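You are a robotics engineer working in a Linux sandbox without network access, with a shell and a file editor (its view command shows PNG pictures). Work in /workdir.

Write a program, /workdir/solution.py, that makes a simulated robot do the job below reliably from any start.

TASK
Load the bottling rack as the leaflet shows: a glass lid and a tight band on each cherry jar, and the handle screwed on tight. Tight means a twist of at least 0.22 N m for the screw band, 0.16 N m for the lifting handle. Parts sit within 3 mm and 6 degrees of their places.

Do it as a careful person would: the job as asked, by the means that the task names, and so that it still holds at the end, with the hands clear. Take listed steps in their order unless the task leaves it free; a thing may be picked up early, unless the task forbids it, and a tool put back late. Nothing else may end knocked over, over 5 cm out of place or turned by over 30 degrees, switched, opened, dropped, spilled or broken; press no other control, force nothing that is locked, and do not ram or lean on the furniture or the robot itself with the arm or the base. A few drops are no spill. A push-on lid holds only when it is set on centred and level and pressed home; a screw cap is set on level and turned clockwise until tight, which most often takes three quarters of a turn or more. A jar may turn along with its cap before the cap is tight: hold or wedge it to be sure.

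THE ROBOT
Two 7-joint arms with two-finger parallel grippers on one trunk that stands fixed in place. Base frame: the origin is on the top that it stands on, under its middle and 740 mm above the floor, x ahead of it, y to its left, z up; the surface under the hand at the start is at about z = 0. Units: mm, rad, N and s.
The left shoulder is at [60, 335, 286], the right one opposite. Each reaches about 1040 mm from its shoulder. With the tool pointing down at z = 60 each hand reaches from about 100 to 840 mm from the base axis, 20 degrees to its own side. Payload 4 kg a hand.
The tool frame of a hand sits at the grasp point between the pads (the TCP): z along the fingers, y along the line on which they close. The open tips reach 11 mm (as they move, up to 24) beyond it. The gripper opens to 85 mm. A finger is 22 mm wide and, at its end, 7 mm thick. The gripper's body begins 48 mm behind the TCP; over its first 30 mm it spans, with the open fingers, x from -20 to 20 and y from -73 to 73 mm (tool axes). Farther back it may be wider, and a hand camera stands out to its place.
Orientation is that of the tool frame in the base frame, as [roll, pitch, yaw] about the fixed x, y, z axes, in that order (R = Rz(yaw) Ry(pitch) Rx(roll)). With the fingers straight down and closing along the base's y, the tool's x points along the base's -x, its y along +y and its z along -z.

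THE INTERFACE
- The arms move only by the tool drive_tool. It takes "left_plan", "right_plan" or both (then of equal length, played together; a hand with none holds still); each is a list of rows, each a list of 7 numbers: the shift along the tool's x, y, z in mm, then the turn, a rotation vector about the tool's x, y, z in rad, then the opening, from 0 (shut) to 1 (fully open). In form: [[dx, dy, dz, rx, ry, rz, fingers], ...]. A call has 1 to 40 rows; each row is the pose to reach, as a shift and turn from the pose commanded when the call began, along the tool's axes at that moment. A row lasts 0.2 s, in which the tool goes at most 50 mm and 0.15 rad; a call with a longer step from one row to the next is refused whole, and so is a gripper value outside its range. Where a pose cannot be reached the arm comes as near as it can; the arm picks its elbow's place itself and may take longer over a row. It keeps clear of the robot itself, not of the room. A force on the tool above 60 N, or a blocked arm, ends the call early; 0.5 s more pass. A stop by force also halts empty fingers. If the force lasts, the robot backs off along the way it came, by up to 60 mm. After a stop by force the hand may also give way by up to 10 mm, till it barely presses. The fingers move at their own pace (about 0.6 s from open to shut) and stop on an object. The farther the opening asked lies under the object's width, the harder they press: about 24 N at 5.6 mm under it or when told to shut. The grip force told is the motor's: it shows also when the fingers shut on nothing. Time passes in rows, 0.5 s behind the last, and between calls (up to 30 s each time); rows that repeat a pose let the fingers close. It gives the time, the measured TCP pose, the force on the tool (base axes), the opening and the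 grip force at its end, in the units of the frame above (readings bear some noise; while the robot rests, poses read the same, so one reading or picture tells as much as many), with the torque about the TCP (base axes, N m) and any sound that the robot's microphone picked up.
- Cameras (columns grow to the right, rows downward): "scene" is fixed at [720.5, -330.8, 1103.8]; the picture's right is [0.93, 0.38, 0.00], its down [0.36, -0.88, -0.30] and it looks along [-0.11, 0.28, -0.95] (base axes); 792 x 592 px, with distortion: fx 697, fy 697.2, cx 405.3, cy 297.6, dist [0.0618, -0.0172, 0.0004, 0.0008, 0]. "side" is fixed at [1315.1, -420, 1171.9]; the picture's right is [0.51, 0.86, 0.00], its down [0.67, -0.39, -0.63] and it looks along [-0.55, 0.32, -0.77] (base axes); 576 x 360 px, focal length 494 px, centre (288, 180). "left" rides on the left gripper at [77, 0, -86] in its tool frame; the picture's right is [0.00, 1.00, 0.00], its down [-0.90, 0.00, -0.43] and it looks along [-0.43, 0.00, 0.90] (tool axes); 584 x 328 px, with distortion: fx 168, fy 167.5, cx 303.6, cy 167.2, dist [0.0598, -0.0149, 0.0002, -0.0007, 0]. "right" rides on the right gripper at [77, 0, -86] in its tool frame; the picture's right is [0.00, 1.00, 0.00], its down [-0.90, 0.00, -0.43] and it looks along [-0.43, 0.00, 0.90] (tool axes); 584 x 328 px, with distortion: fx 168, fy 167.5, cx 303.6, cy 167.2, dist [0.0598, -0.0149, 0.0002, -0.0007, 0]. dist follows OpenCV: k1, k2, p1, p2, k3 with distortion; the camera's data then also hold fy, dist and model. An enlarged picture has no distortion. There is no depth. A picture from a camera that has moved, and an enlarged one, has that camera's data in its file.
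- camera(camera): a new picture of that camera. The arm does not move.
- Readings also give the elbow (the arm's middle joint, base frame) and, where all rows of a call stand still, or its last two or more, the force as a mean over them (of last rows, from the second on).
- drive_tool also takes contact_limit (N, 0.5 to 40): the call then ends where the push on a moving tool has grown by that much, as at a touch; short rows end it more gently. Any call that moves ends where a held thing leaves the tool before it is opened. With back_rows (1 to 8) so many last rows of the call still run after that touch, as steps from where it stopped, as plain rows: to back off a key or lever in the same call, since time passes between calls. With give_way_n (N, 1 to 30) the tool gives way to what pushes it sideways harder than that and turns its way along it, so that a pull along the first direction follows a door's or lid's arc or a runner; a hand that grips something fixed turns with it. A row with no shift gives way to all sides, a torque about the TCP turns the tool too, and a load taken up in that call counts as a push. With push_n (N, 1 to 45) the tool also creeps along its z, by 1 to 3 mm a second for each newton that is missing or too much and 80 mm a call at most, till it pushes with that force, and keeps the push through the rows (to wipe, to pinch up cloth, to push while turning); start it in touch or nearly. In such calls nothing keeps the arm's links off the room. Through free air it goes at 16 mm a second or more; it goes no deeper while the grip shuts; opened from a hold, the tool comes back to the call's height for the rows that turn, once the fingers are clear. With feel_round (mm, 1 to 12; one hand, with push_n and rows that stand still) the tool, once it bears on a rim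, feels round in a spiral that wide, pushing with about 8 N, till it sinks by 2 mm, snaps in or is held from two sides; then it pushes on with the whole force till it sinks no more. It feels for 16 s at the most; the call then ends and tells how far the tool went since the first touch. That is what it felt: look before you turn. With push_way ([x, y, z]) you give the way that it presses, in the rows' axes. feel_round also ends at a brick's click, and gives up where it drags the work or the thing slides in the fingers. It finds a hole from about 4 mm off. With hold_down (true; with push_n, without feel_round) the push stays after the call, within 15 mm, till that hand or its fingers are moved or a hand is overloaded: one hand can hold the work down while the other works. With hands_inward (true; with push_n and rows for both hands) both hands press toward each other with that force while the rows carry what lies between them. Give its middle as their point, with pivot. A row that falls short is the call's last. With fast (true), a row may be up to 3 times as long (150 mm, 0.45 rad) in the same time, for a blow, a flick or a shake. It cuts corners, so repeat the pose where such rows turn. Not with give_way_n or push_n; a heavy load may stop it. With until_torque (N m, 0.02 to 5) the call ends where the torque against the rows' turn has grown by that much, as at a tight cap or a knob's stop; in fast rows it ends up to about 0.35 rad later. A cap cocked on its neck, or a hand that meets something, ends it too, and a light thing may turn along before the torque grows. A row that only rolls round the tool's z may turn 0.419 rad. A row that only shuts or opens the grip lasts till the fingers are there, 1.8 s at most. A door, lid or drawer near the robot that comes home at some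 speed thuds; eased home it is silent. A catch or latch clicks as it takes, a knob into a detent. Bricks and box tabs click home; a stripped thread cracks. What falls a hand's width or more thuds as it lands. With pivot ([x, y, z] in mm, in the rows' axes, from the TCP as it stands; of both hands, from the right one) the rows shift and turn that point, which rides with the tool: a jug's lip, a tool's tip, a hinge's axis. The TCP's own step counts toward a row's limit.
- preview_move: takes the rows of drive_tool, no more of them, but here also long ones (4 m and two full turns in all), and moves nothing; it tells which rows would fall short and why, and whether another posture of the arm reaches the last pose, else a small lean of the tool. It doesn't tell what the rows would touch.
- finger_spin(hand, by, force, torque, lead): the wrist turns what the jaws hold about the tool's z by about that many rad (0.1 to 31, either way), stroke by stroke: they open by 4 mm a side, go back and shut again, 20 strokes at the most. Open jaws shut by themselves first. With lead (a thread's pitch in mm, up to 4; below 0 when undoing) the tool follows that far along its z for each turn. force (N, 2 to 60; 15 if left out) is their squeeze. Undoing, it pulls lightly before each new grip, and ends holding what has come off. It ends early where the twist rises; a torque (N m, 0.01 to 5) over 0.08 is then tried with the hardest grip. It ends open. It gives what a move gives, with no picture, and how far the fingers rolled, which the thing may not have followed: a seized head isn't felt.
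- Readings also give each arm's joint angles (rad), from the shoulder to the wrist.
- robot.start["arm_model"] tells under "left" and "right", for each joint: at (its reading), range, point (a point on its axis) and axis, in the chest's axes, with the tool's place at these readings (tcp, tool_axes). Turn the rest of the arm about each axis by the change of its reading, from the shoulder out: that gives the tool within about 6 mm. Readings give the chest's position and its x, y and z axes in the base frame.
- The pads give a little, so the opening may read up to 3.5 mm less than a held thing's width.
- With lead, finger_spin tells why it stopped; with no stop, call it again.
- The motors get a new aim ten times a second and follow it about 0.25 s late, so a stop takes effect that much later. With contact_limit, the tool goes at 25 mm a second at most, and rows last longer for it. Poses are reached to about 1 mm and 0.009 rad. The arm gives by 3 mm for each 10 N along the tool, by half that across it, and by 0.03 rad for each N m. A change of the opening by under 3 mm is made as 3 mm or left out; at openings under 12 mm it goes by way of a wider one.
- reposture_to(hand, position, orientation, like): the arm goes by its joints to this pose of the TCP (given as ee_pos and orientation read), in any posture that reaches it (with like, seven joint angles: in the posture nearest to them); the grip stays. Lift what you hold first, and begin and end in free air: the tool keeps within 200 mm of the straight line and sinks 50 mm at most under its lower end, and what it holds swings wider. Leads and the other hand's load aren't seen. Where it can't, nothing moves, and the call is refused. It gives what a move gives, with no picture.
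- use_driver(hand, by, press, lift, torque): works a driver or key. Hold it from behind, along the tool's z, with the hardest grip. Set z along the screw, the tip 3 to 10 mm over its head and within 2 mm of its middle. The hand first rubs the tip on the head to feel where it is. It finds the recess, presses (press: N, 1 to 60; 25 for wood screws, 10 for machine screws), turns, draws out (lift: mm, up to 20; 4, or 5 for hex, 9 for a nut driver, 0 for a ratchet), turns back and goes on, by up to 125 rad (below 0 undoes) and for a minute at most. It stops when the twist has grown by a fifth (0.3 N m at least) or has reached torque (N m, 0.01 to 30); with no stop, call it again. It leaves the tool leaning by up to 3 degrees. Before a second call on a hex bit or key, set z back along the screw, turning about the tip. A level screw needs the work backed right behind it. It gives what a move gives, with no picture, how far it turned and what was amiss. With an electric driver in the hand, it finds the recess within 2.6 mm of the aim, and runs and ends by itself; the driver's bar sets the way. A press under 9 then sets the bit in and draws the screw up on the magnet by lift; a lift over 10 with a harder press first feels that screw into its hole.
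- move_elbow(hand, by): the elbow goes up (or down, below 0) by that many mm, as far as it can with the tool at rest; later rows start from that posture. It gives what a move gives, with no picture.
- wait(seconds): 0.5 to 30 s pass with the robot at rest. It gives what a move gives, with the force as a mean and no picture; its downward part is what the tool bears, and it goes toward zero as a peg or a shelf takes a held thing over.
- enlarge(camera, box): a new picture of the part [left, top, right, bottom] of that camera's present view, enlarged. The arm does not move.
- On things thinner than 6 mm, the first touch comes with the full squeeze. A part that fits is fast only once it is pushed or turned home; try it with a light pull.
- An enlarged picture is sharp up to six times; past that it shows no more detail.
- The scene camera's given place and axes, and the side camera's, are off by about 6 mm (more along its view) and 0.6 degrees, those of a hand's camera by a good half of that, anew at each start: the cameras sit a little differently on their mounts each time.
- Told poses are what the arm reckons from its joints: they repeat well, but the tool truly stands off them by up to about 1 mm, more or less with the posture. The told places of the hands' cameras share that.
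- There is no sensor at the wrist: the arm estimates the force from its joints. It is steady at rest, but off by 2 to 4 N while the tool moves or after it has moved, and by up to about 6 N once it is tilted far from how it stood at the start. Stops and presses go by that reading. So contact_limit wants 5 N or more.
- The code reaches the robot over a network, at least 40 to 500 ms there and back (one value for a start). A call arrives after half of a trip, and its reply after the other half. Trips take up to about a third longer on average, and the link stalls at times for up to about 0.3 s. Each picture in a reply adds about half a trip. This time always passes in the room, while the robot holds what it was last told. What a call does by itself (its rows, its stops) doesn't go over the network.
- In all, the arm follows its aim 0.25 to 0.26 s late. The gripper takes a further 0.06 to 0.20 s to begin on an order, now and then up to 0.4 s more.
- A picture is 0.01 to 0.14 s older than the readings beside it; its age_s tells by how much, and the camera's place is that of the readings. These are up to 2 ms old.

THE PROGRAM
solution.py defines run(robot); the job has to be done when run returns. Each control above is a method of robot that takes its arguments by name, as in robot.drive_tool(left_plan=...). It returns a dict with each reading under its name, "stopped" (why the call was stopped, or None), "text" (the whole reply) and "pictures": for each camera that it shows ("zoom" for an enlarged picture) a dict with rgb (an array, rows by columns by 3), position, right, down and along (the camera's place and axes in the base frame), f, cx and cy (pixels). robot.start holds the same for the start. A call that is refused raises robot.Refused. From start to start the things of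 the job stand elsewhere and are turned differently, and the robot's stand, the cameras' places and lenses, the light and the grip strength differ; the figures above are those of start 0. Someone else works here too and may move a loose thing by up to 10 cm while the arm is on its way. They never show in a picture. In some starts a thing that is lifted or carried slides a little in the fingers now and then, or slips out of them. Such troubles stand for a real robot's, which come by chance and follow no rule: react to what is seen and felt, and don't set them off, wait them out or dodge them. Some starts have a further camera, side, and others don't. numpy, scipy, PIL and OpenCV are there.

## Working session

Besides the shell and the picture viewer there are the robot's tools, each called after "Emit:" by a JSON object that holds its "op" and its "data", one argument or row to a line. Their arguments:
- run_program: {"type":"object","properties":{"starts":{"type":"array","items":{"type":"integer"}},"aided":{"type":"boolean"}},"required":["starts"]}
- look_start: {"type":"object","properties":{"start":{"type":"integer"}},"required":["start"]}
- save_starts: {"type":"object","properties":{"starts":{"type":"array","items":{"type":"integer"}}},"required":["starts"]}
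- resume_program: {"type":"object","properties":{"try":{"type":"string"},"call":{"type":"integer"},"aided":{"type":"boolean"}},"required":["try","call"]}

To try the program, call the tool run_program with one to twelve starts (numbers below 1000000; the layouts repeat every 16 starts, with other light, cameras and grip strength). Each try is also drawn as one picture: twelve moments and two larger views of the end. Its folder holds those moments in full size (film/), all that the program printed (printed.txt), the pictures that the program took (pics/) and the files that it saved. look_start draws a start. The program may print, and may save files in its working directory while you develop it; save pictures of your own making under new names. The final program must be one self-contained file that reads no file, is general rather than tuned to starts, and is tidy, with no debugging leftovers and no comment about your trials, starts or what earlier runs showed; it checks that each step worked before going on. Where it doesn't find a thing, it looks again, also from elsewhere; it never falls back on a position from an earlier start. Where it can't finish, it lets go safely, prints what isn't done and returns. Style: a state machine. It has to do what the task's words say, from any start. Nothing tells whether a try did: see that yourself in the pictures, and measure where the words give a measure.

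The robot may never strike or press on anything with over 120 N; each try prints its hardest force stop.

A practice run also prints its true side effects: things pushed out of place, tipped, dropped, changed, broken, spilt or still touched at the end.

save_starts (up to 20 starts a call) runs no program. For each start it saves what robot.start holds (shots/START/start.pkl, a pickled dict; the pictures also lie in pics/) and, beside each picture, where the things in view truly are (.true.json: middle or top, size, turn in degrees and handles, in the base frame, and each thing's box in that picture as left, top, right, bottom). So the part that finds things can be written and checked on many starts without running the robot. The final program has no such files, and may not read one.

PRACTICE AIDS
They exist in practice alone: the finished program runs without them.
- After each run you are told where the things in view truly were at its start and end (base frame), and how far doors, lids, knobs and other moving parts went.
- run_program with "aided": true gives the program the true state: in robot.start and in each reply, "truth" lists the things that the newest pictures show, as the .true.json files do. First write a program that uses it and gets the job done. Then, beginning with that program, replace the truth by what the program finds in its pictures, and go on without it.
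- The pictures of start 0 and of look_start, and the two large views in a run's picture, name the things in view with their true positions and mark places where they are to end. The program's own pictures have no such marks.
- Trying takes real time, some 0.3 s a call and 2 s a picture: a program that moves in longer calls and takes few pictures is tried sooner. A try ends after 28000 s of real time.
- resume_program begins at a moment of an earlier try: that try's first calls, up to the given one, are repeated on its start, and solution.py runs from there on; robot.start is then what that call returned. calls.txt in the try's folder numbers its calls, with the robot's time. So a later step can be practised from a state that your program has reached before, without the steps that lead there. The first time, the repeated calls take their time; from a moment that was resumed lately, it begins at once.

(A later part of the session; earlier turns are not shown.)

Emit:
{"op": "run_program", "data": {
  "starts": [64,65,66,67,69,71,72,75,76,77,78,122],
  "aided": true
}}

```text
start 64: the program ran to its end; ended at 859 s after 451 calls; force stops 0; side effects: none; picture: runs/023_start64/film.png
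truly, at the start (base frame, mm): bottling rack middle [430.0, -44.0, 22.0], turned 0.0 degrees; cherry jar middle [107.0, 71.0, 46.0], turned 56.0 degrees; glass seal lid middle [509.0, 102.0, 17.0], turned 84.0 degrees; cherry jar middle [399.0, 88.0, 46.0], turned 8.0 degrees; glass seal lid middle [476.0, -176.0, 14.0], turned 173.0 degrees; cherry jar middle [130.0, -84.0, 46.0], turned 0.0 degrees; glass seal lid middle [691.0, 86.0, 17.0], turned 85.0 degrees; cherry jar middle [240.0, -84.0, 46.0], turned 0.0 degrees; glass seal lid middle [670.0, 10.0, 17.0], turned 4.0 degrees; screw band middle [668.0, -119.0, 21.0], turned 0.0 degrees; screw band middle [799.0, 99.0, 20.0], turned 155.0 degrees; screw band middle [806.0, -9.0, 19.0], turned 99.0 degrees; screw band middle [756.0, -119.0, 21.0], turned 0.0 degrees; lifting handle middle [580.0, 71.0, 70.0], turned 0.0 degrees; bottling board middle [430.0, -24.0, 11.0], turned 0.0 degrees; bottling rack leaflet middle [773.0, 260.0, 133.0], turned 0.0 degrees
truly, at the end (base frame, mm): bottling rack middle [430.0, -44.0, 22.0], turned 0.0 degrees; cherry jar middle [473.0, -1.0, 53.0], turned 61.0 degrees; glass seal lid middle [387.0, -86.0, 90.0], turned 80.0 degrees; cherry jar middle [473.0, -86.0, 53.0], turned 0.0 degrees; glass seal lid middle [473.0, 0.0, 90.0], turned -136.0 degrees; cherry jar middle [387.0, -86.0, 53.0], turned 0.0 degrees; glass seal lid middle [473.0, -87.0, 90.0], turned 91.0 degrees; cherry jar middle [387.0, 0.0, 53.0], turned 0.0 degrees; glass seal lid middle [386.0, 0.0, 90.0], turned -13.0 degrees; screw band middle [387.0, 0.0, 88.0], turned 172.0 degrees; screw band middle [473.0, -1.0, 88.0], turned -27.0 degrees; screw band middle [473.0, -86.0, 88.0], turned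 -84.0 degrees; screw band middle [387.0, -86.0, 88.0], turned -174.0 degrees; lifting handle middle [430.0, -44.0, 82.0], turned 0.0 degrees
The rack is loaded.

start 65: the program ran to its end; ended at 757 s after 436 calls; force stops 0; side effects: none; picture: runs/023_start65/film.png
truly, at the start (base frame, mm): bottling rack middle [430.0, -44.0, 22.0], turned 0.0 degrees; cherry jar middle [147.0, 97.0, 46.0], turned -3.0 degrees; glass seal lid middle [486.0, 144.0, 7.0], turned 38.0 degrees; cherry jar middle [296.0, 97.0, 46.0], turned -167.0 degrees; glass seal lid middle [580.0, -119.0, 17.0], turned 0.0 degrees; cherry jar middle [130.0, -84.0, 46.0], turned 0.0 degrees; glass seal lid middle [686.0, 65.0, 17.0], turned 45.0 degrees; cherry jar middle [240.0, -84.0, 46.0], turned 0.0 degrees; glass seal lid middle [681.0, -13.0, 17.0], turned -145.0 degrees; screw band middle [668.0, -119.0, 21.0], turned 0.0 degrees; screw band middle [796.0, 49.0, 21.0], turned -167.0 degrees; screw band middle [820.0, -44.0, 16.0], turned 27.0 degrees; screw band middle [824.0, -172.0, 15.0], turned 44.0 degrees; lifting handle middle [580.0, 71.0, 70.0], turned 0.0 degrees; bottling board middle [430.0, -24.0, 11.0], turned 0.0 degrees
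truly, at the end (base frame, mm): bottling rack middle [430.0, -44.0, 22.0], turned 0.0 degrees; cherry jar middle [387.0, -86.0, 53.0], turned -1.0 degrees; glass seal lid middle [387.0, -87.0, 90.0], turned 41.0 degrees; cherry jar middle [472.0, -86.0, 53.0], turned -180.0 degrees; glass seal lid middle [387.0, -1.0, 90.0], turned 4.0 degrees; cherry jar middle [387.0, 0.0, 53.0], turned 0.0 degrees; glass seal lid middle [472.0, -1.0, 90.0], turned 34.0 degrees; cherry jar middle [473.0, -1.0, 53.0], turned -1.0 degrees; glass seal lid middle [473.0, -87.0, 90.0], turned -146.0 degrees; screw band middle [387.0, 0.0, 88.0], turned 151.0 degrees; screw band middle [387.0, -86.0, 88.0], turned 12.0 degrees; screw band middle [473.0, -1.0, 88.0], turned -162.0 degrees; screw band middle [472.0, -86.0, 88.0], turned -158.0 degrees; lifting handle middle [430.0, -44.0, 82.0], turned 0.0 degrees
The rack is loaded.

start 66: the program ran to its end; ended at 816 s after 453 calls; force stops 0; side effects: none; picture: runs/023_start66/film.png
truly, at the start (base frame, mm): bottling rack middle [430.0, -44.0, 22.0], turned 0.0 degrees; cherry jar middle [143.0, 140.0, 42.0], turned 129.0 degrees; glass seal lid middle [465.0, 87.0, 17.0], turned -68.0 degrees; cherry jar middle [283.0, 36.0, 46.0], turned -120.0 degrees; glass seal lid middle [587.0, -58.0, 17.0], turned 20.0 degrees; cherry jar middle [130.0, -84.0, 46.0], turned 0.0 degrees; glass seal lid middle [678.0, 104.0, 17.0], turned -44.0 degrees; cherry jar middle [240.0, -84.0, 46.0], turned 0.0 degrees; glass seal lid middle [673.0, 8.0, 17.0], turned 173.0 degrees; screw band middle [668.0, -119.0, 21.0], turned 0.0 degrees; screw band middle [756.0, 71.0, 21.0], turned 0.0 degrees; screw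 band middle [786.0, -39.0, 21.0], turned 60.0 degrees; screw band middle [819.0, -164.0, 16.0], turned 173.0 degrees; lifting handle middle [580.0, 71.0, 70.0], turned 0.0 degrees; bottling board middle [430.0, -24.0, 11.0], turned 0.0 degrees
truly, at the end (base frame, mm): bottling rack middle [430.0, -44.0, 22.0], turned 0.0 degrees; cherry jar middle [472.0, -1.0, 53.0], turned 120.0 degrees; glass seal lid middle [387.0, -88.0, 90.0], turned -53.0 degrees; cherry jar middle [473.0, -87.0, 53.0], turned -120.0 degrees; glass seal lid middle [387.0, 0.0, 90.0], turned 6.0 degrees; cherry jar middle [386.0, -87.0, 53.0], turned 0.0 degrees; glass seal lid middle [473.0, -87.0, 90.0], turned -46.0 degrees; cherry jar middle [387.0, -1.0, 53.0], turned 0.0 degrees; glass seal lid middle [472.0, -1.0, 90.0], turned -169.0 degrees; screw band middle [387.0, -1.0, 88.0], turned 161.0 degrees; screw band middle [386.0, -87.0, 88.0], turned 176.0 degrees; screw band middle [472.0, -1.0, 88.0], turned -131.0 degrees; screw band middle [473.0, -87.0, 88.0], turned -23.0 degrees; lifting handle middle [430.0, -44.0, 82.0], turned 0.0 degrees
The rack is loaded.

start 67: the program ran to its end; ended at 1276 s after 619 calls; force stops 0; side effects: none; picture: runs/023_start67/film.png
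truly, at the start (base frame, mm): bottling rack middle [401.0, -10.0, 22.0], turned -123.0 degrees; cherry jar middle [189.0, 118.0, 46.0], turned 70.0 degrees; glass seal lid middle [563.0, 127.0, 15.0], turned -173.0 degrees; cherry jar middle [240.0, 36.0, 46.0], turned 0.0 degrees; glass seal lid middle [571.0, -68.0, 17.0], turned 171.0 degrees; cherry jar middle [130.0, -84.0, 46.0], turned 0.0 degrees; glass seal lid middle [668.0, 71.0, 17.0], turned 0.0 degrees; cherry jar middle [240.0, -84.0, 46.0], turned 0.0 degrees; glass seal lid middle [668.0, -24.0, 17.0], turned 0.0 degrees; screw band middle [668.0, -119.0, 21.0], turned 0.0 degrees; screw band middle [737.0, 94.0, 21.0], turned 155.0 degrees; screw band middle [777.0, -1.0, 21.0], turned 71.0 degrees; screw band middle [826.0, -148.0, 15.0], turned 119.0 degrees; lifting handle middle [580.0, 71.0, 70.0], turned 0.0 degrees; bottling board middle [430.0, -24.0, 11.0], turned 0.0 degrees
truly, at the end (base frame, mm): bottling rack middle [401.0, -10.0, 22.0], turned -123.0 degrees; cherry jar middle [341.0, -22.0, 53.0], turned 57.0 degrees; glass seal lid middle [415.0, -69.0, 90.0], turned -130.0 degrees; cherry jar middle [414.0, -69.0, 53.0], turned -2.0 degrees; glass seal lid middle [341.0, -22.0, 90.0], turned 172.0 degrees; cherry jar middle [388.0, 50.0, 53.0], turned -2.0 degrees; glass seal lid middle [460.0, 3.0, 90.0], turned -16.0 degrees; cherry jar middle [460.0, 3.0, 53.0], turned -2.0 degrees; glass seal lid middle [388.0, 50.0, 90.0], turned 7.0 degrees; screw band middle [341.0, -22.0, 88.0], turned 160.0 degrees; screw band middle [388.0, 50.0, 88.0], turned -46.0 degrees; screw band middle [414.0, -69.0, 88.0], turned -97.0 degrees; screw band middle [460.0, 3.0, 88.0],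 turned -66.0 degrees; lifting handle middle [490.0, 64.0, 19.0], turned 76.0 degrees
Not done: 1 x handle not fitted

start 69: the program ran to its end; ended at 810 s after 459 calls; force stops 0; side effects: none; picture: runs/023_start69/film.png
truly, at the start (base frame, mm): bottling rack middle [394.0, -42.0, 22.0], turned -78.0 degrees; cherry jar middle [137.0, 104.0, 46.0], turned 117.0 degrees; glass seal lid middle [325.0, 117.0, 17.0], turned -32.0 degrees; cherry jar middle [243.0, 70.0, 46.0], turned -103.0 degrees; glass seal lid middle [492.0, -211.0, 7.0], turned 93.0 degrees; cherry jar middle [130.0, -84.0, 46.0], turned 0.0 degrees; glass seal lid middle [663.0, 94.0, 17.0], turned -136.0 degrees; cherry jar middle [240.0, -84.0, 46.0], turned 0.0 degrees; glass seal lid middle [665.0, -5.0, 17.0], turned -51.0 degrees; screw band middle [668.0, -119.0, 21.0], turned 0.0 degrees; screw band middle [789.0, 50.0, 21.0], turned -11.0 degrees; screw band middle [756.0, -24.0, 21.0], turned 0.0 degrees; screw band middle [831.0, -117.0, 11.0], turned 85.0 degrees; lifting handle middle [580.0, 71.0, 70.0], turned 0.0 degrees; bottling board middle [430.0, -24.0, 11.0], turned 0.0 degrees
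truly, at the end (base frame, mm): bottling rack middle [394.0, -42.0, 22.0], turned -78.0 degrees; cherry jar middle [342.0, -8.0, 53.0], turned 102.0 degrees; glass seal lid middle [445.0, -74.0, 90.0], turned -35.0 degrees; cherry jar middle [360.0, -93.0, 53.0], turned -78.0 degrees; glass seal lid middle [342.0, -8.0, 90.0], turned 90.0 degrees; cherry jar middle [444.0, -74.0, 53.0], turned 42.0 degrees; glass seal lid middle [427.0, 10.0, 90.0], turned -139.0 degrees; cherry jar middle [427.0, 10.0, 53.0], turned -17.0 degrees; glass seal lid middle [360.0, -94.0, 90.0], turned -72.0 degrees; screw band middle [342.0, -8.0, 88.0], turned 173.0 degrees; screw band middle [427.0, 10.0, 88.0], turned 160.0 degrees; screw band middle [360.0, -93.0, 88.0], turned 167.0 degrees; screw band middle [444.0, -74.0, 88.0], turned -108.0 degrees; lifting handle middle [394.0, -42.0, 82.0], turned -78.0 degrees
The rack is loaded.

start 71: the program ran to its end; ended at 1177 s after 520 calls; force stops 0; side effects: none; picture: runs/023_start71/film.png
truly, at the start (base frame, mm): bottling rack middle [416.0, 31.0, 22.0], turned -87.0 degrees; cherry jar middle [177.0, 153.0, 40.0], turned 157.0 degrees; glass seal lid middle [555.0, -45.0, 17.0], turned 109.0 degrees; cherry jar middle [271.0, 56.0, 46.0], turned 68.0 degrees; glass seal lid middle [490.0, -186.0, 9.0], turned -141.0 degrees; cherry jar middle [130.0, -84.0, 46.0], turned 0.0 degrees; glass seal lid middle [678.0, 32.0, 17.0], turned -177.0 degrees; cherry jar middle [240.0, -84.0, 46.0], turned 0.0 degrees; glass seal lid middle [668.0, -24.0, 17.0], turned 0.0 degrees; screw band middle [668.0, -119.0, 21.0], turned 0.0 degrees; screw band middle [782.0, 76.0, 21.0], turned 155.0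 degrees; screw band middle [755.0, -44.0, 21.0], turned -176.0 degrees; screw band middle [855.0, -129.0, 11.0], turned 113.0 degrees; lifting handle middle [580.0, 71.0, 70.0], turned 0.0 degrees; bottling board middle [430.0, -24.0, 11.0], turned 0.0 degrees; bottling rack leaflet middle [805.0, 243.0, 133.0], turned -1.0 degrees
truly, at the end (base frame, mm): bottling rack middle [416.0, 32.0, 22.0], turned -87.0 degrees; cherry jar middle [457.0, 77.0, 53.0], turned -147.0 degrees; glass seal lid middle [370.0, 73.0, 90.0], turned 102.0 degrees; cherry jar middle [460.0, -9.0, 53.0], turned 92.0 degrees; glass seal lid middle [457.0, 77.0, 90.0], turned -141.0 degrees; cherry jar middle [374.0, -13.0, 53.0], turned -27.0 degrees; glass seal lid middle [460.0, -9.0, 90.0], turned 150.0 degrees; cherry jar middle [370.0, 73.0, 53.0], turned -27.0 degrees; glass seal lid middle [374.0, -13.0, 90.0], turned -1.0 degrees; screw band middle [370.0, 73.0, 88.0], turned 168.0 degrees; screw band middle [457.0, 77.0, 88.0], turned -14.0 degrees; screw band middle [374.0, -13.0, 88.0], turned -11.0 degrees; screw band middle [460.0, -9.0, 88.0], turned -54.0 degrees; lifting handle middle [416.0, 32.0, 82.0], turned -87.0 degrees
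The rack is loaded.

start 72: the program ran to its end; ended at 940 s after 471 calls; force stops 0; side effects: none; picture: runs/023_start72/film.png
truly, at the start (base frame, mm): bottling rack middle [306.0, 220.0, 22.0], turned -90.0 degrees; cherry jar middle [425.0, 502.0, 46.0], turned 39.0 degrees; glass seal lid middle [494.0, 280.0, 7.0], turned 160.0 degrees; cherry jar middle [446.0, 189.0, 46.0], turned -166.0 degrees; glass seal lid middle [184.0, 146.0, 17.0], turned 28.0 degrees; cherry jar middle [266.0, 520.0, 46.0], turned -90.0 degrees; glass seal lid middle [421.0, -18.0, 17.0], turned -90.0 degrees; cherry jar middle [266.0, 410.0, 46.0], turned -90.0 degrees; glass seal lid middle [317.0, -51.0, 17.0], turned 100.0 degrees; screw band middle [231.0, -18.0, 21.0], turned -90.0 degrees; screw band middle [440.0, -106.0, 21.0], turned 127.0 degrees; screw band middle [320.0, -165.0, 17.0], turned -122.0 degrees; screw band middle [211.0, -181.0, 11.0], turned 122.0 degrees; lifting handle middle [421.0, 70.0, 70.0], turned -90.0 degrees; bottling board middle [326.0, 220.0, 11.0], turned -90.0 degrees; bottling rack leaflet middle [610.0, -155.0, 133.0], turned -88.0 degrees
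truly, at the end (base frame, mm): bottling rack middle [306.0, 220.0, 22.0], turned -90.0 degrees; cherry jar middle [262.0, 178.0, 53.0], turned 29.0 degrees; glass seal lid middle [349.0, 177.0, 90.0], turned 171.0 degrees; cherry jar middle [262.0, 263.0, 53.0], turned -150.0 degrees; glass seal lid middle [348.0, 264.0, 90.0], turned 20.0 degrees; cherry jar middle [349.0, 178.0, 53.0], turned -90.0 degrees; glass seal lid middle [262.0, 263.0, 90.0], turned -106.0 degrees; cherry jar middle [349.0, 263.0, 53.0], turned -89.0 degrees; glass seal lid middle [262.0, 178.0, 90.0], turned 83.0 degrees; screw band middle [349.0, 263.0, 88.0], turned 64.0 degrees; screw band middle [262.0, 263.0, 88.0], turned -64.0 degrees; screw band middle [262.0, 178.0, 88.0], turned 51.0 degrees; screw band middle [349.0, 178.0, 88.0], turned -72.0 degrees; lifting handle middle [306.0, 220.0, 82.0], turned -90.0 degrees
The rack is loaded.

start 75: the program ran to its end; ended at 936 s after 495 calls; force stops 0; side effects: none; picture: runs/023_start75/film.png
truly, at the start (base frame, mm): bottling rack middle [421.0, -29.0, 22.0], turned -110.0 degrees; cherry jar middle [183.0, 68.0, 46.0], turned -5.0 degrees; glass seal lid middle [604.0, -26.0, 17.0], turned -104.0 degrees; cherry jar middle [499.0, 140.0, 42.0], turned -94.0 degrees; glass seal lid middle [480.0, -196.0, 7.0], turned -154.0 degrees; cherry jar middle [130.0, -84.0, 46.0], turned 0.0 degrees; glass seal lid middle [668.0, 71.0, 17.0], turned 0.0 degrees; cherry jar middle [240.0, -84.0, 46.0], turned 0.0 degrees; glass seal lid middle [701.0, -33.0, 17.0], turned -1.0 degrees; screw band middle [668.0, -119.0, 21.0], turned 0.0 degrees; screw band middle [743.0, 92.0, 21.0], turned -53.0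 degrees; screw band middle [810.0, -17.0, 18.0], turned -26.0 degrees; screw band middle [815.0, -141.0, 17.0], turned 172.0 degrees; lifting handle middle [580.0, 71.0, 70.0], turned 0.0 degrees; bottling board middle [430.0, -24.0, 11.0], turned 0.0 degrees
truly, at the end (base frame, mm): bottling rack middle [421.0, -29.0, 22.0], turned -110.0 degrees; cherry jar middle [395.0, 26.0, 53.0], turned 10.0 degrees; glass seal lid middle [365.0, -54.0, 90.0], turned -121.0 degrees; cherry jar middle [365.0, -54.0, 53.0], turned -110.0 degrees; glass seal lid middle [395.0, 26.0, 90.0], turned -140.0 degrees; cherry jar middle [447.0, -84.0, 53.0], turned 11.0 degrees; glass seal lid middle [477.0, -4.0, 90.0], turned -12.0 degrees; cherry jar middle [476.0, -4.0, 53.0], turned 11.0 degrees; glass seal lid middle [447.0, -85.0, 90.0], turned 2.0 degrees; screw band middle [365.0, -54.0, 88.0], turned 164.0 degrees; screw band middle [395.0, 26.0, 88.0], turned 129.0 degrees; screw band middle [447.0, -84.0, 88.0], turned 134.0 degrees; screw band middle [476.0, -4.0, 88.0], turned -10.0 degrees; lifting handle middle [421.0, -29.0, 82.0], turned 70.0 degrees
The rack is loaded.

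start 76: the program ran to its end; ended at 743 s after 422 calls; force stops 0; side effects: none; picture: runs/023_start76/film.png
truly, at the start (base frame, mm): bottling rack middle [430.0, -44.0, 22.0], turned 0.0 degrees; cherry jar middle [195.0, 118.0, 46.0], turned -19.0 degrees; glass seal lid middle [321.0, 78.0, 17.0], turned 27.0 degrees; cherry jar middle [401.0, 88.0, 46.0], turned 152.0 degrees; glass seal lid middle [488.0, -206.0, 7.0], turned -162.0 degrees; cherry jar middle [130.0, -84.0, 46.0], turned 0.0 degrees; glass seal lid middle [688.0, 36.0, 17.0], turned 4.0 degrees; cherry jar middle [240.0, -84.0, 46.0], turned 0.0 degrees; glass seal lid middle [668.0, -24.0, 17.0], turned 0.0 degrees; screw band middle [668.0, -119.0, 21.0], turned 0.0 degrees; screw band middle [816.0, 100.0, 17.0], turned -126.0 degrees; screw band middle [757.0, 1.0, 21.0], turned 90.0 degrees; screw band middle [756.0, -119.0, 21.0], turned 0.0 degrees; lifting handle middle [580.0, 71.0, 70.0], turned 0.0 degrees; bottling board middle [430.0, -24.0, 11.0], turned 0.0 degrees
truly, at the end (base frame, mm): bottling rack middle [430.0, -44.0, 22.0], turned 0.0 degrees; cherry jar middle [387.0, -87.0, 53.0], turned 1.0 degrees; glass seal lid middle [473.0, -87.0, 90.0], turned 28.0 degrees; cherry jar middle [473.0, -87.0, 53.0], turned -178.0 degrees; glass seal lid middle [387.0, -1.0, 90.0], turned -162.0 degrees; cherry jar middle [387.0, -1.0, 53.0], turned 0.0 degrees; glass seal lid middle [472.0, -1.0, 90.0], turned -4.0 degrees; cherry jar middle [473.0, -1.0, 53.0], turned 1.0 degrees; glass seal lid middle [387.0, -87.0, 90.0], turned -15.0 degrees; screw band middle [387.0, -1.0, 88.0], turned -180.0 degrees; screw band middle [473.0,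 -87.0, 88.0], turned 86.0 degrees; screw band middle [387.0, -87.0, 88.0], turned -86.0 degrees; screw band middle [473.0, -1.0, 88.0], turned 152.0 degrees; lifting handle middle [430.0, -44.0, 82.0], turned 0.0 degrees
The rack is loaded.

start 77: the program ran to its end; ended at 875 s after 490 calls; force stops 0; side effects: none; picture: runs/023_start77/film.png
truly, at the start (base frame, mm): bottling rack middle [430.0, -44.0, 22.0], turned 0.0 degrees; cherry jar middle [120.0, 40.0, 46.0], turned -90.0 degrees; glass seal lid middle [575.0, 9.0, 17.0], turned 142.0 degrees; cherry jar middle [315.0, 88.0, 46.0], turned -99.0 degrees; glass seal lid middle [487.0, -183.0, 12.0], turned 86.0 degrees; cherry jar middle [130.0, -84.0, 46.0], turned 0.0 degrees; glass seal lid middle [673.0, 51.0, 17.0], turned -7.0 degrees; cherry jar middle [240.0, -84.0, 46.0], turned 0.0 degrees; glass seal lid middle [698.0, -32.0, 17.0], turned 86.0 degrees; screw band middle [668.0, -119.0, 21.0], turned 0.0 degrees; screw band middle [756.0, 103.0, 21.0], turned -28.0 degrees; screw band middle [799.0, -49.0, 21.0], turned -96.0 degrees; screw band middle [820.0, -139.0, 16.0], turned -151.0 degrees; lifting handle middle [580.0, 71.0, 70.0], turned 0.0 degrees; bottling board middle [430.0, -24.0, 11.0], turned 0.0 degrees
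truly, at the end (base frame, mm): bottling rack middle [430.0, -44.0, 22.0], turned 0.0 degrees; cherry jar middle [473.0, 0.0, 53.0], turned -119.0 degrees; glass seal lid middle [387.0, -86.0, 90.0], turned 89.0 degrees; cherry jar middle [473.0, -86.0, 53.0], turned -120.0 degrees; glass seal lid middle [473.0, 0.0, 90.0], turned 88.0 degrees; cherry jar middle [387.0, -87.0, 53.0], turned 0.0 degrees; glass seal lid middle [386.0, -1.0, 90.0], turned -15.0 degrees; cherry jar middle [386.0, -1.0, 53.0], turned 0.0 degrees; glass seal lid middle [472.0, -87.0, 90.0], turned 93.0 degrees; screw band middle [386.0, -1.0, 88.0], turned -168.0 degrees; screw band middle [387.0, -87.0, 88.0], turned 132.0 degrees; screw band middle [473.0, 0.0, 88.0], turned 85.0 degrees; screw band middle [473.0, -86.0, 88.0], turned 30.0 degrees; lifting handle middle [430.0, -44.0, 82.0], turned 0.0 degrees
The rack is loaded.

start 78: the program ran to its end; ended at 1022 s after 561 calls; force stops 0; side effects: none; picture: runs/023_start78/film.png
truly, at the start (base frame, mm): bottling rack middle [385.0, 13.0, 22.0], turned 86.0 degrees; cherry jar middle [111.0, 107.0, 46.0], turned 120.0 degrees; glass seal lid middle [470.0, 149.0, 7.0], turned 143.0 degrees; cherry jar middle [216.0, 62.0, 46.0], turned 23.0 degrees; glass seal lid middle [580.0, -119.0, 17.0], turned 0.0 degrees; cherry jar middle [130.0, -84.0, 46.0], turned 0.0 degrees; glass seal lid middle [672.0, 61.0, 17.0], turned 84.0 degrees; cherry jar middle [240.0, -84.0, 46.0], turned 0.0 degrees; glass seal lid middle [668.0, -24.0, 17.0], turned 0.0 degrees; screw band middle [668.0, -119.0, 21.0], turned 0.0 degrees; screw band middle [767.0, 105.0, 21.0], turned -49.0 degrees; screw band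 middle [766.0, -18.0, 21.0], turned 57.0 degrees; screw band middle [853.0, -141.0, 11.0], turned 162.0 degrees; lifting handle middle [580.0, 71.0, 70.0], turned 0.0 degrees; bottling board middle [430.0, -24.0, 11.0], turned 0.0 degrees
truly, at the end (base frame, mm): bottling rack middle [384.0, 13.0, 22.0], turned 86.0 degrees; cherry jar middle [344.0, 59.0, 53.0], turned 146.0 degrees; glass seal lid middle [339.0, -26.0, 90.0], turned 147.0 degrees; cherry jar middle [339.0, -26.0, 53.0], turned 27.0 degrees; glass seal lid middle [344.0, 60.0, 90.0], turned 12.0 degrees; cherry jar middle [424.0, -33.0, 53.0], turned 26.0 degrees; glass seal lid middle [424.0, -33.0, 90.0], turned 72.0 degrees; cherry jar middle [430.0, 54.0, 53.0], turned 26.0 degrees; glass seal lid middle [430.0, 54.0, 90.0], turned 22.0 degrees; screw band middle [344.0, 59.0, 88.0], turned -174.0 degrees; screw band middle [430.0, 54.0, 88.0], turned 124.0 degrees; screw band middle [339.0, -26.0, 88.0], turned -134.0 degrees; screw band middle [424.0, -33.0, 88.0], turned -39.0 degrees; lifting handle middle [384.0, 13.0, 82.0], turned 87.0 degrees
The rack is loaded.

start 122: the program ran to its end; ended at 1292 s after 707 calls; force stops 0; side effects: none; picture: runs/023_start122/film.png
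truly, at the start (base frame, mm): bottling rack middle [430.0, -44.0, 22.0], turned 0.0 degrees; cherry jar middle [149.0, 95.0, 46.0], turned 159.0 degrees; glass seal lid middle [313.0, 87.0, 17.0], turned 110.0 degrees; cherry jar middle [266.0, 9.0, 46.0], turned -25.0 degrees; glass seal lid middle [467.0, -166.0, 17.0], turned 154.0 degrees; cherry jar middle [130.0, -84.0, 46.0], turned 0.0 degrees; glass seal lid middle [691.0, 99.0, 17.0], turned 107.0 degrees; cherry jar middle [240.0, -84.0, 46.0], turned 0.0 degrees; glass seal lid middle [668.0, -24.0, 17.0], turned 0.0 degrees; screw band middle [668.0, -119.0, 21.0], turned 0.0 degrees; screw band middle [756.0, 71.0, 21.0], turned 0.0 degrees; screw band middle [756.0, -24.0, 21.0], turned 0.0 degrees; screw band middle [756.0, -119.0, 21.0], turned 0.0 degrees; lifting handle middle [580.0, 71.0, 70.0], turned 0.0 degrees; bottling board middle [430.0, -24.0, 11.0], turned 0.0 degrees
truly, at the end (base frame, mm): bottling rack middle [430.0, -44.0, 22.0], turned 0.0 degrees; cherry jar middle [149.0, 95.0, 46.0], turned 159.0 degrees; glass seal lid middle [313.0, 87.0, 17.0], turned 110.0 degrees; cherry jar middle [474.0, -87.0, 53.0], turned 0.0 degrees; glass seal lid middle [467.0, -166.0, 17.0], turned 154.0 degrees; cherry jar middle [388.0, -1.0, 53.0], turned 0.0 degrees; glass seal lid middle [691.0, 99.0, 17.0], turned 107.0 degrees; cherry jar middle [473.0, -1.0, 53.0], turned 0.0 degrees; glass seal lid middle [668.0, -24.0, 17.0], turned 0.0 degrees; screw band middle [668.0, -119.0, 21.0], turned 0.0 degrees; screw band middle [756.0, 71.0, 21.0], turned 0.0 degrees; screw band middle [756.0, -24.0, 21.0], turned 0.0 degrees; screw band middle [756.0, -119.0, 21.0], turned 0.0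 degrees; lifting handle middle [580.0, 71.0, 70.0], turned 0.0 degrees
Not done: 1 x jar not fitted; 4 x lid not fitted; 4 x band not fitted; 1 x handle not fitted
```

```bash
cd /workdir; python3 dev/sum.py 023 9 | cut -c1-150
```

```text
== start64 [849 + moves 17 staged 4 examined 0 | The rack is loaded.
  114 ~ held #63 0.60 slid [0.3 -0.5 -4.1] 5 err [-0.2 -0.6 0.3] tilt 5/5 yaw 0.0
== start65 [752 + moves 16 staged 3 examined 0 | The rack is loaded.
  145 ~ held #73 0.70 slid [0.4 0.4 0.1] 1 err [-0.5 0.4 -2.7] tilt 1/2 yaw 0.0
  196 ~ look #91 band 1.76 moved 3.3 tilt 10 err [0.3 0.3 -2.7] tilt 10/12 yaw 0.0
== start66 [811 + moves 17 staged 4 examined 0 | The rack is loaded.
  209 ~ look #95 band 1.56 moved 1.5 tilt 13 err [-1.3 -0.1 -2.8] tilt 13/12 yaw 0.0
  211 ~ look #96 band 1.68 moved 0.2 tilt 13 err [-1.4 -0.3 -2.6] tilt 13/12 yaw 0.0
== start67 [1276  moves 19 staged 7 examined 7 | Not done: 1 x handle not fitted
  3 ~ search #9 stacks [0, 0, 0, 0, 0] loose j j j j h b16 b b b l l l rack [408.8 -6.3 10 ] 58 board [444.4 -17.5]
  4 ~ search #18 stacks [0, 0, 0, 0, 0] loose j j j j h b16 b b b l l l rack [408.8 -6.3 10 ] 58 board [444.4 -17.5]
  7 ~ examine #31 lid at [563 131 15.]: ['1.04'] err [-0.9 -1.3 -0.6] tilt 37/37 yaw 0.0 missing 0
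  68 the jar stands +8 mm from its seat
  69 ~ held #64 0.61 slid [0.1 -0.3 -7.2] 0 err [-0.4 -0.1 0.4] tilt 0/0 yaw -0.4
  101 [264 +0 cpu 1.4] choose right lid at [562 122 9.] tilt 37 -> None [565 7 10.] pitch 30 cost 7.2
  107 ~ held #81 0.43 slid [-0 -1.3 -4.9] 1 err [-0.5 -1.2 -3.3] tilt 1/6 yaw 0.0
  228 ~ held #122 0.71 slid [0.1 0.2 -0.1] 0 err [-0.8 0.5 -2.6] tilt 10/12 yaw 0.0
  257 ~ held #133 0.35 slid [-2 -2.8 -0.1] 1 err [3.5 -5 -0.7] tilt 1/7 yaw 0.9
== start69 [801 + moves 16 staged 2 examined 1 | The rack is loaded.
  178 carry:  row 12 (right hand): the held thing left the tool
  182 ~ examine #94 band at [659 -27 20.]: ['1.45'] err [0.4 0.3 -0 ] tilt 0/0 yaw 0.0 missing 0
== start71 [1166  moves 19 staged 4 examined 2 | The rack is loaded.
  27 carry:  row 3 (right hand): the held thing left the tool
  31 ~ examine #31 jar at [162 152 36.]: ['1.16'] err [0.3 0.2 0.5] tilt 0/0 yaw 0.1 missing 0
  88 carry:  row 2 (left hand): the held thing left the tool
  92 ~ examine #69 lid at [555 -45 17.]: ['1.05'] err [-0.2 -0.4 -2.1] tilt 1/0 yaw 0.0 missing 0
== start72 [934 + moves 16 staged 3 examined 1 | The rack is loaded.
  3 ~ search #9 stacks [0, 0, 0, 0, 0] loose j j j h b b b16 b l l l l rack [310.4 222.7 9.7] 90 board [330.3 223.5]
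  4 ~ search #18 stacks [0, 0, 0, 0, 0] loose j j j h b b b16 b l l l l rack [310.4 222.7 9.7] 90 board [330.3 223.5]
  6 ~ examine #31 jar at [264 522 46.]: ['1.23'] err [-0.1 -0.3 1.1] tilt 0/0 yaw -0.1 missing 0
== start75 [926 + moves 19 staged 5 examined 1 | The rack is loaded.
  71 ~ held #44 0.56 slid [0.3 -0.4 -4.6] 1 err [0.6 -0.6 -0.3] tilt 1/0 yaw -0.2
  98 carry:  row 6 (right hand): the held thing left the tool
  103 ~ examine #65 lid at [570 -48 17.]: ['1.25'] err [-1.2 0.3 -1.7] tilt 0/0 yaw 0.0 missing 0
  174 ~ look #91 band 1.75 moved 3.1 tilt 3 err [-0.1 0.7 -3 ] tilt 3/0 yaw 0.0
== start76 [738 + moves 16 staged 3 examined 0 | The rack is loaded.
  223 ~ held #99 0.44 slid [0.6 3.5 -9 ] 2 err [0.3 0.2 0.6] tilt 2/2 yaw -0.3
== start77 [868 + moves 19 staged 6 examined 0 | The rack is loaded.
  12 ~ held #15 0.62 slid [0.2 -0.6 -6.9] 1 err [-0.1 0.2 0.2] tilt 0/0 yaw -0.1
  204 ~ look #94 band 1.76 moved 1.5 tilt 2 err [-1.4 0.8 -2.7] tilt 2/0 yaw 0.0
  207 ~ look #95 band 1.78 moved 0.2 tilt 2 err [-1.3 0.7 -2.9] tilt 2/0 yaw 0.0
== start78 [1012  moves 16 staged 3 examined 5 | The rack is loaded.
  204 approach: the band is not where it was
  209 ~ examine #100 band at [385 13 36.]: ['0.40'] err [1.4 0.6 -63.1] tilt 171/0 yaw 0.0 missing 1
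  210 ~ examine #102 band at [723 -163 36.]: ['0.30'] err [-119.3 42.3 15.8] tilt 110/0 yaw 0.0 missing 1
  211 ~ examine #104 band at [406 -165 36.]: ['0.26'] err [93.6 -126.5 -68.3] tilt 66/0 yaw 0.0 missing 1
  212 ~ examine #106 band at [339 -165 36.]: ['0.24'] err [37.8 -136.2 -59.1] tilt 101/0 yaw 0.0 missing 1
  213 ~ examine #108 band at [123 -165 36.]: ['0.43'] err [-253.2 -132.5 -87.5] tilt 93/0 yaw 0.0 missing 1
  214 ~ search #110 stacks [3, 3, 2, 3, 0] loose h rack [384.9 12.9 10.7] 87 board [430.3 -24.1]
  215 ~ search #119 stacks [3, 3, 2, 3, 0] loose h rack [384.9 12.9 10.7] 87 board [430.3 -24.1]
  216 ~ search #128 stacks [3, 3, 2, 3, 0] loose h rack [384.9 12.9 10.7] 87 board [430.3 -24.1]
== start122 [1279  moves 3 staged 0 examined 0 | Not done: 1 x jar not fitted; 4 x lid not fitted; 4 x band not fitted; 1 x handle not fitted
  54 approach: the right hand's camera doesn't find the rack
  60 search: the right hand's camera doesn't find the rack
  66 search: the right hand's camera doesn't find the rack
  72 search: the right hand's camera doesn't find the rack
  78 search: the right hand's camera doesn't find the rack
  84 search: the right hand's camera doesn't find the rack
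  90 search: the right hand's camera doesn't find the rack
  96 search: the right hand's camera doesn't find the rack
  102 search: the right hand's camera doesn't find the rack
```

```bash
cd /workdir; sed -n '1,6p;47,60p' runs/023_start122/log.txt | cut -c1-170; echo; sed -n '250,300p' runs/023_start67/log.txt | cut -c1-170; echo; sed -n '200,222p' runs/023_start78/log.txt | cut -c1-170 | grep -v examine
```

```text
    ~ survey #0 stacks [0, 0, 0, 0, 0] loose j j j j h b b b b l l l l8 rack [430.2 -46.2  14. ] -0 board [430.5 -26.5]
[0 +20 cpu 28.6] survey 
[20 +0 cpu 0.2] choose left jar at [266.   8.  10.] tilt 0 -> 3 [473. -89.  22.] pitch 0 cost 1.8
    ~ calib #9 err [-0.   0.1  0. ] tilt 0/0 yaw 0.0 stacks [0, 0, 0, 0, 0] loose j j j j h b b b b l l l5 l rack [430.  -43.9  10. ] 0 board [430.2 -24. ]
[20 +50 cpu 6.3] approach z 130.2 w 85.3 F [0. 1. 1.] Tz 0.06 q [ 0.9  0.6  0.1  1.6 -0.1  0.9 -1.9]
[71 +0 cpu 0.2] choose left jar at [265.   9.  10.] tilt 0 -> 3 [473. -87.  17.] pitch 0 cost 0.5
    ~ placed #33 True 1.17 err [-1.2  0.1 -0.7] tilt 1/0 yaw 0.0
[150 +3 cpu 0.1] let_go z 155.2 w 62.4 F [ 0. -2. -1.] Tz -0.09 q [ 0.7  0.5 -0.2  1.7  0.1  0.9 -0.9]
[153 +0 cpu 0.1] choose right jar at [148.  95.  10.] tilt 0 -> 2 [387. -87.  17.] pitch 0 cost 2.5
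[153 +6 cpu 0.0] approach z 359.1 w 85.3 F [-1.  0.  1.] Tz 0.01 q [-0.7  0.  -0.2  1.7  0.   1.4 -0. ]
[158 +0 cpu 0.1] choose right jar at [148.  95.  10.] tilt 0 -> 2 [387. -87.  17.] pitch 0 cost 2.5
    ~ calib #34 FAILED ['0.74', '1.38']
[158 +18 cpu 2.8] approach z 130.1 w 85.3 F [ 1. -0.  0.] Tz 0.19 q [-0.1  0.9 -1.2  1.8  0.9  1.2  1.2]
approach: the right hand's camera doesn't find the rack
[176 +0 cpu 0.0] recover 
    ~ survey #38 stacks [1, 1, 0, 1, 0] loose h b b b b l l l5 l rack [430.  -43.8  10.5] 0 board [430.2 -24. ]
[176 +13 cpu 12.7] survey 
    ~ calib #47 FAILED ['0.76', '1.59']
[190 +33 cpu 4.3] search 
search: the right hand's camera doesn't find the rack

[683 +1 cpu 0.1] let_go z 165.9 w 75.2 F [0. 0. 0.] Tz 0.28 q [ 1.1  0.7  0.8  1.5 -0.5  1.2  0.3]
[684 +0 cpu 0.1] choose right handle at [579.  73.  10.] tilt 0 -> 4 [401. -10.  27.] pitch 0 cost 1.8
    ~ look #131 handle 1.19 moved 0.9 tilt 0 err [-0.4  0.8 -0. ] tilt 0/0 yaw 0.3
[684 +3 cpu 0.2] approach z 198.9 w 30.5 F [-2.  0.  1.] Tz 0.26 q [ 0.9  1.   0.8  0.7 -0.7  1.6 -0.4]
    ~ look #132 handle 1.30 moved 1.0 tilt 0 err [-0.1  0.5 -0.1] tilt 0/0 yaw 0.2
[687 +5 cpu 0.2] grasp z 132.2 w 17.5 F [-1.  0. -0.] Tz 0.23 q [ 0.9  1.1  0.8  0.8 -0.7  1.4 -0.3]
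[692 +5 cpu 0.0] carry z 178.7 w 17.5 F [-1.  0.  0.] Tz 0.19 q [ 1.2  0.6  0.7  1.7 -0.4  1.1  0.6]
    ~ held #133 0.35 slid [-2.  -2.8 -0.1] 1 err [ 3.5 -5.  -0.7] tilt 1/7 yaw 0.9
    ~ seat #134 ['1.26'] jar [-0.  0.] err [-0.2  0.2  0. ] tilt 0/0 yaw 0.5
    ~ held #135 0.37 slid [0.4 1.7 0.4] 1 err [ 3.9 -3.9 -0.5] tilt 1/7 yaw 0.7
    ~ seat #136 ['1.22'] jar [0. 0.] err [-0.2  0.2  0. ] tilt 0/0 yaw 0.4
    ~ proud -4.0
the handle stands -4 mm from its seat
    ~ held #137 0.36 slid [-0.6  0.1  0.1] 0 err [ 3.9 -4.2 -0.4] tilt 0/7 yaw 0.2
    ~ seat #138 ['1.20'] jar [ 0. -0.] err [-0.5  0.3  0. ] tilt 0/0 yaw 0.5
    ~ proud -4.2
the handle stands -4 mm from its seat
    ~ held #139 0.35 slid [-0.5  1.5  0.2] 1 err [ 3.5 -3.3 -0. ] tilt 1/7 yaw 0.3
    ~ seat #140 ['1.20'] jar [0. 0.] err [-0.5  0.3  0. ] tilt 0/0 yaw 0.4
    ~ proud -4.2
the handle stands -4 mm from its seat
[698 +16 cpu 1.4] set_in z 165.4 w 17.5 F [-1.  0.  0.] Tz 0.23 q [ 1.2  0.6  0.7  1.7 -0.4  1.   0.6]
set_in: the handle doesn't go into its seat
[713 +1 cpu 0.0] recover z 165.0 w 17.5 F [-1. -0.  0.] Tz 0.23 q [ 1.2  0.6  0.7  1.7 -0.4  1.   0.6]
[714 +5 cpu 0.0] carry z 154.4 w 17.5 F [ 0. -0.  0.] Tz 0.24 q [ 0.9  1.1  0.8  0.8 -0.7  1.5 -0.4]
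    ~ held #141 0.39 slid [-0.   1.6  1.1] 1 err [ 0.4 -5.6  0.7] tilt 1/7 yaw 0.1
    ~ proud 1.1
[719 +4 cpu 0.2] set_aside z 131.7 w 17.5 F [ 0. -0. -0.] Tz 0.34 q [ 1.   1.1  0.8  0.8 -0.7  1.4 -0.4]
    ~ look #142 handle 1.20 moved 0.4 tilt 0 err [ 0.9 -5.3 -1. ] tilt 0/7 yaw -0.0
[723 +2 cpu 0.2] let_go z 200.9 w 30.5 F [ 0.  1. -1.] Tz 0.29 q [ 0.9  1.   0.8  0.7 -0.6  1.6 -0.4]
[726 +0 cpu 0.0] choose 
    ~ survey #143 stacks [3, 3, 3, 3, 0] loose  rack [400.8  -9.7  11.6] 57 board [430.3 -23.6]
[726 +10 cpu 14.6] survey 
    ~ examine #152 handle at [579.  72.  40.]: ['0.76'] err [-0.2  0.7 -0.7] tilt 7/7 yaw -0.4 missing 0
    ~ end #154 stacks [3, 3, 3, 3, 0] loose h7 rack [400.8  -9.7  11.6] 57 board [430.3 -23.6]
[736 +41 cpu 77.5] search 
[777 +0 cpu 0.2] choose left handle at [577.  85.  11.] tilt 7 -> None [550.  67.  10.] pitch 0 cost 2.1
    ~ look #154 handle 0.66 moved 13.4 tilt 0 err [-0.  -5.5 -1. ] tilt 0/7 yaw 0.3
[777 +33 cpu 0.2] approach z 198.4 w 30.0 F [1. 1. 0.] Tz -0.01 q [ 0.4  0.8 -0.4  1.   0.4  1.4 -0.7]
[810 +0 cpu 0.0] choose left handle at [578.  71.  10.] tilt 0 -> 4 [401. -10.  29.] pitch 0 cost 0.6
    ~ look #155 handle 1.13 moved 0.4 tilt 0 err [ 0.3 -5.5 -1. ] tilt 0/7 yaw -0.0
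[810 +2 cpu 0.3] approach z 199.9 w 30.0 F [0. 0. 0.] Tz -0.02 q [ 0.3  0.8 -0.4  1.1  0.3  1.3 -0.7]
    ~ look #156 handle 0.96 moved 0.1 tilt 0 err [ 0.2 -5.4 -1. ] tilt 0/7 yaw 0.1
[812 +5 cpu 0.2] grasp z 132.5 w 17.5 F [0. 1. 2.] Tz -0.01 q [ 0.3  0.8 -0.4  1.2  0.3  1.1 -0.7]
[817 +5 cpu 0.0] carry z 180.8 w 17.5 F [ 2.  3. -1.] Tz 0.03 q [ 0.6  0.5 -0.2  1.6  0.2  1.  -1.9]
    ~ held #157 0.34 slid [-0.3 -2.4  0.5] 1 err [ 5.1 -3.1 -0. ] tilt 1/7 yaw -0.2
    ~ seat #158 ['1.09'] jar [-0.  0.] err [-0.6  1.1  1.6] tilt 0/0 yaw 0.4
    ~ held #159 0.39 slid [ 1.2 -0.9 -0. ] 1 err [ 5.  -4.4 -0.2] tilt 1/7 yaw 0.4
    ~ seat #160 ['1.02'] jar [0. 0.] err [-0.4  1.1  1.6] tilt 0/0 yaw 0.3
    ~ proud -4.2
the handle stands -4 mm from its seat

[550 +0 cpu 0.6] choose right band at [ 854. -141.   -0.] tilt 0 -> None [ 671. -128.   10.] pitch 30 cost 9.3
    * t 557 screw band now at [812.0, -218.0, 11.0] tilt 0 tools [array([329., 512., 360.]), array([ 810., -140.,   86.])]
    ~ look #90 FAILED ['0.03', '0.04']
[550 +6 cpu 0.2] approach z 85.8 w 64.4 F [-1. -0.  0.] Tz -0.00 q [ 0.4  1.   0.1  1.1  0.1  0.5 -0.4]
approach: the band is not where it was
[557 +0 cpu 0.0] recover 
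    * t 557 screw band now at [807.0, -228.0, 11.0] tilt 0 tools [array([329., 512., 360.]), array([ 810., -140.,   86.])]
    ~ survey #91 stacks [3, 3, 2, 3, 0] loose h rack [384.9  12.9  10.7] 87 board [430.3 -24.1]
[557 +6 cpu 17.8] survey 
    ~ search #110 stacks [3, 3, 2, 3, 0] loose h rack [384.9  12.9  10.7] 87 board [430.3 -24.1]
    ~ search #119 stacks [3, 3, 2, 3, 0] loose h rack [384.9  12.9  10.7] 87 board [430.3 -24.1]
    ~ search #128 stacks [3, 3, 2, 3, 0] loose h rack [384.9  12.9  10.7] 87 board [430.3 -24.1]
    ~ search #137 stacks [3, 3, 2, 3, 0] loose h rack [384.9  12.9  10.7] 87 board [430.3 -24.1]
    ~ search #146 stacks [3, 3, 2, 3, 0] loose h rack [384.9  12.9  10.7] 87 board [430.3 -24.1]
    ~ end #155 stacks [3, 3, 2, 3, 0] loose h b rack [384.9  12.9  10.7] 87 board [430.3 -24.1]
[563 +211 cpu 121.5] search 
[773 +0 cpu 0.8] choose right band at [ 808. -228.   -0.] tilt 0 -> None [ 671. -128.   10.] pitch 20 cost 8.1
[773 +23 cpu 0.0] approach z 360.9 w 85.1 F [ 1. -0. -0.] Tz -0.08 q [-0.7  0.  -0.1  1.7  0.   1.5  0. ]
```

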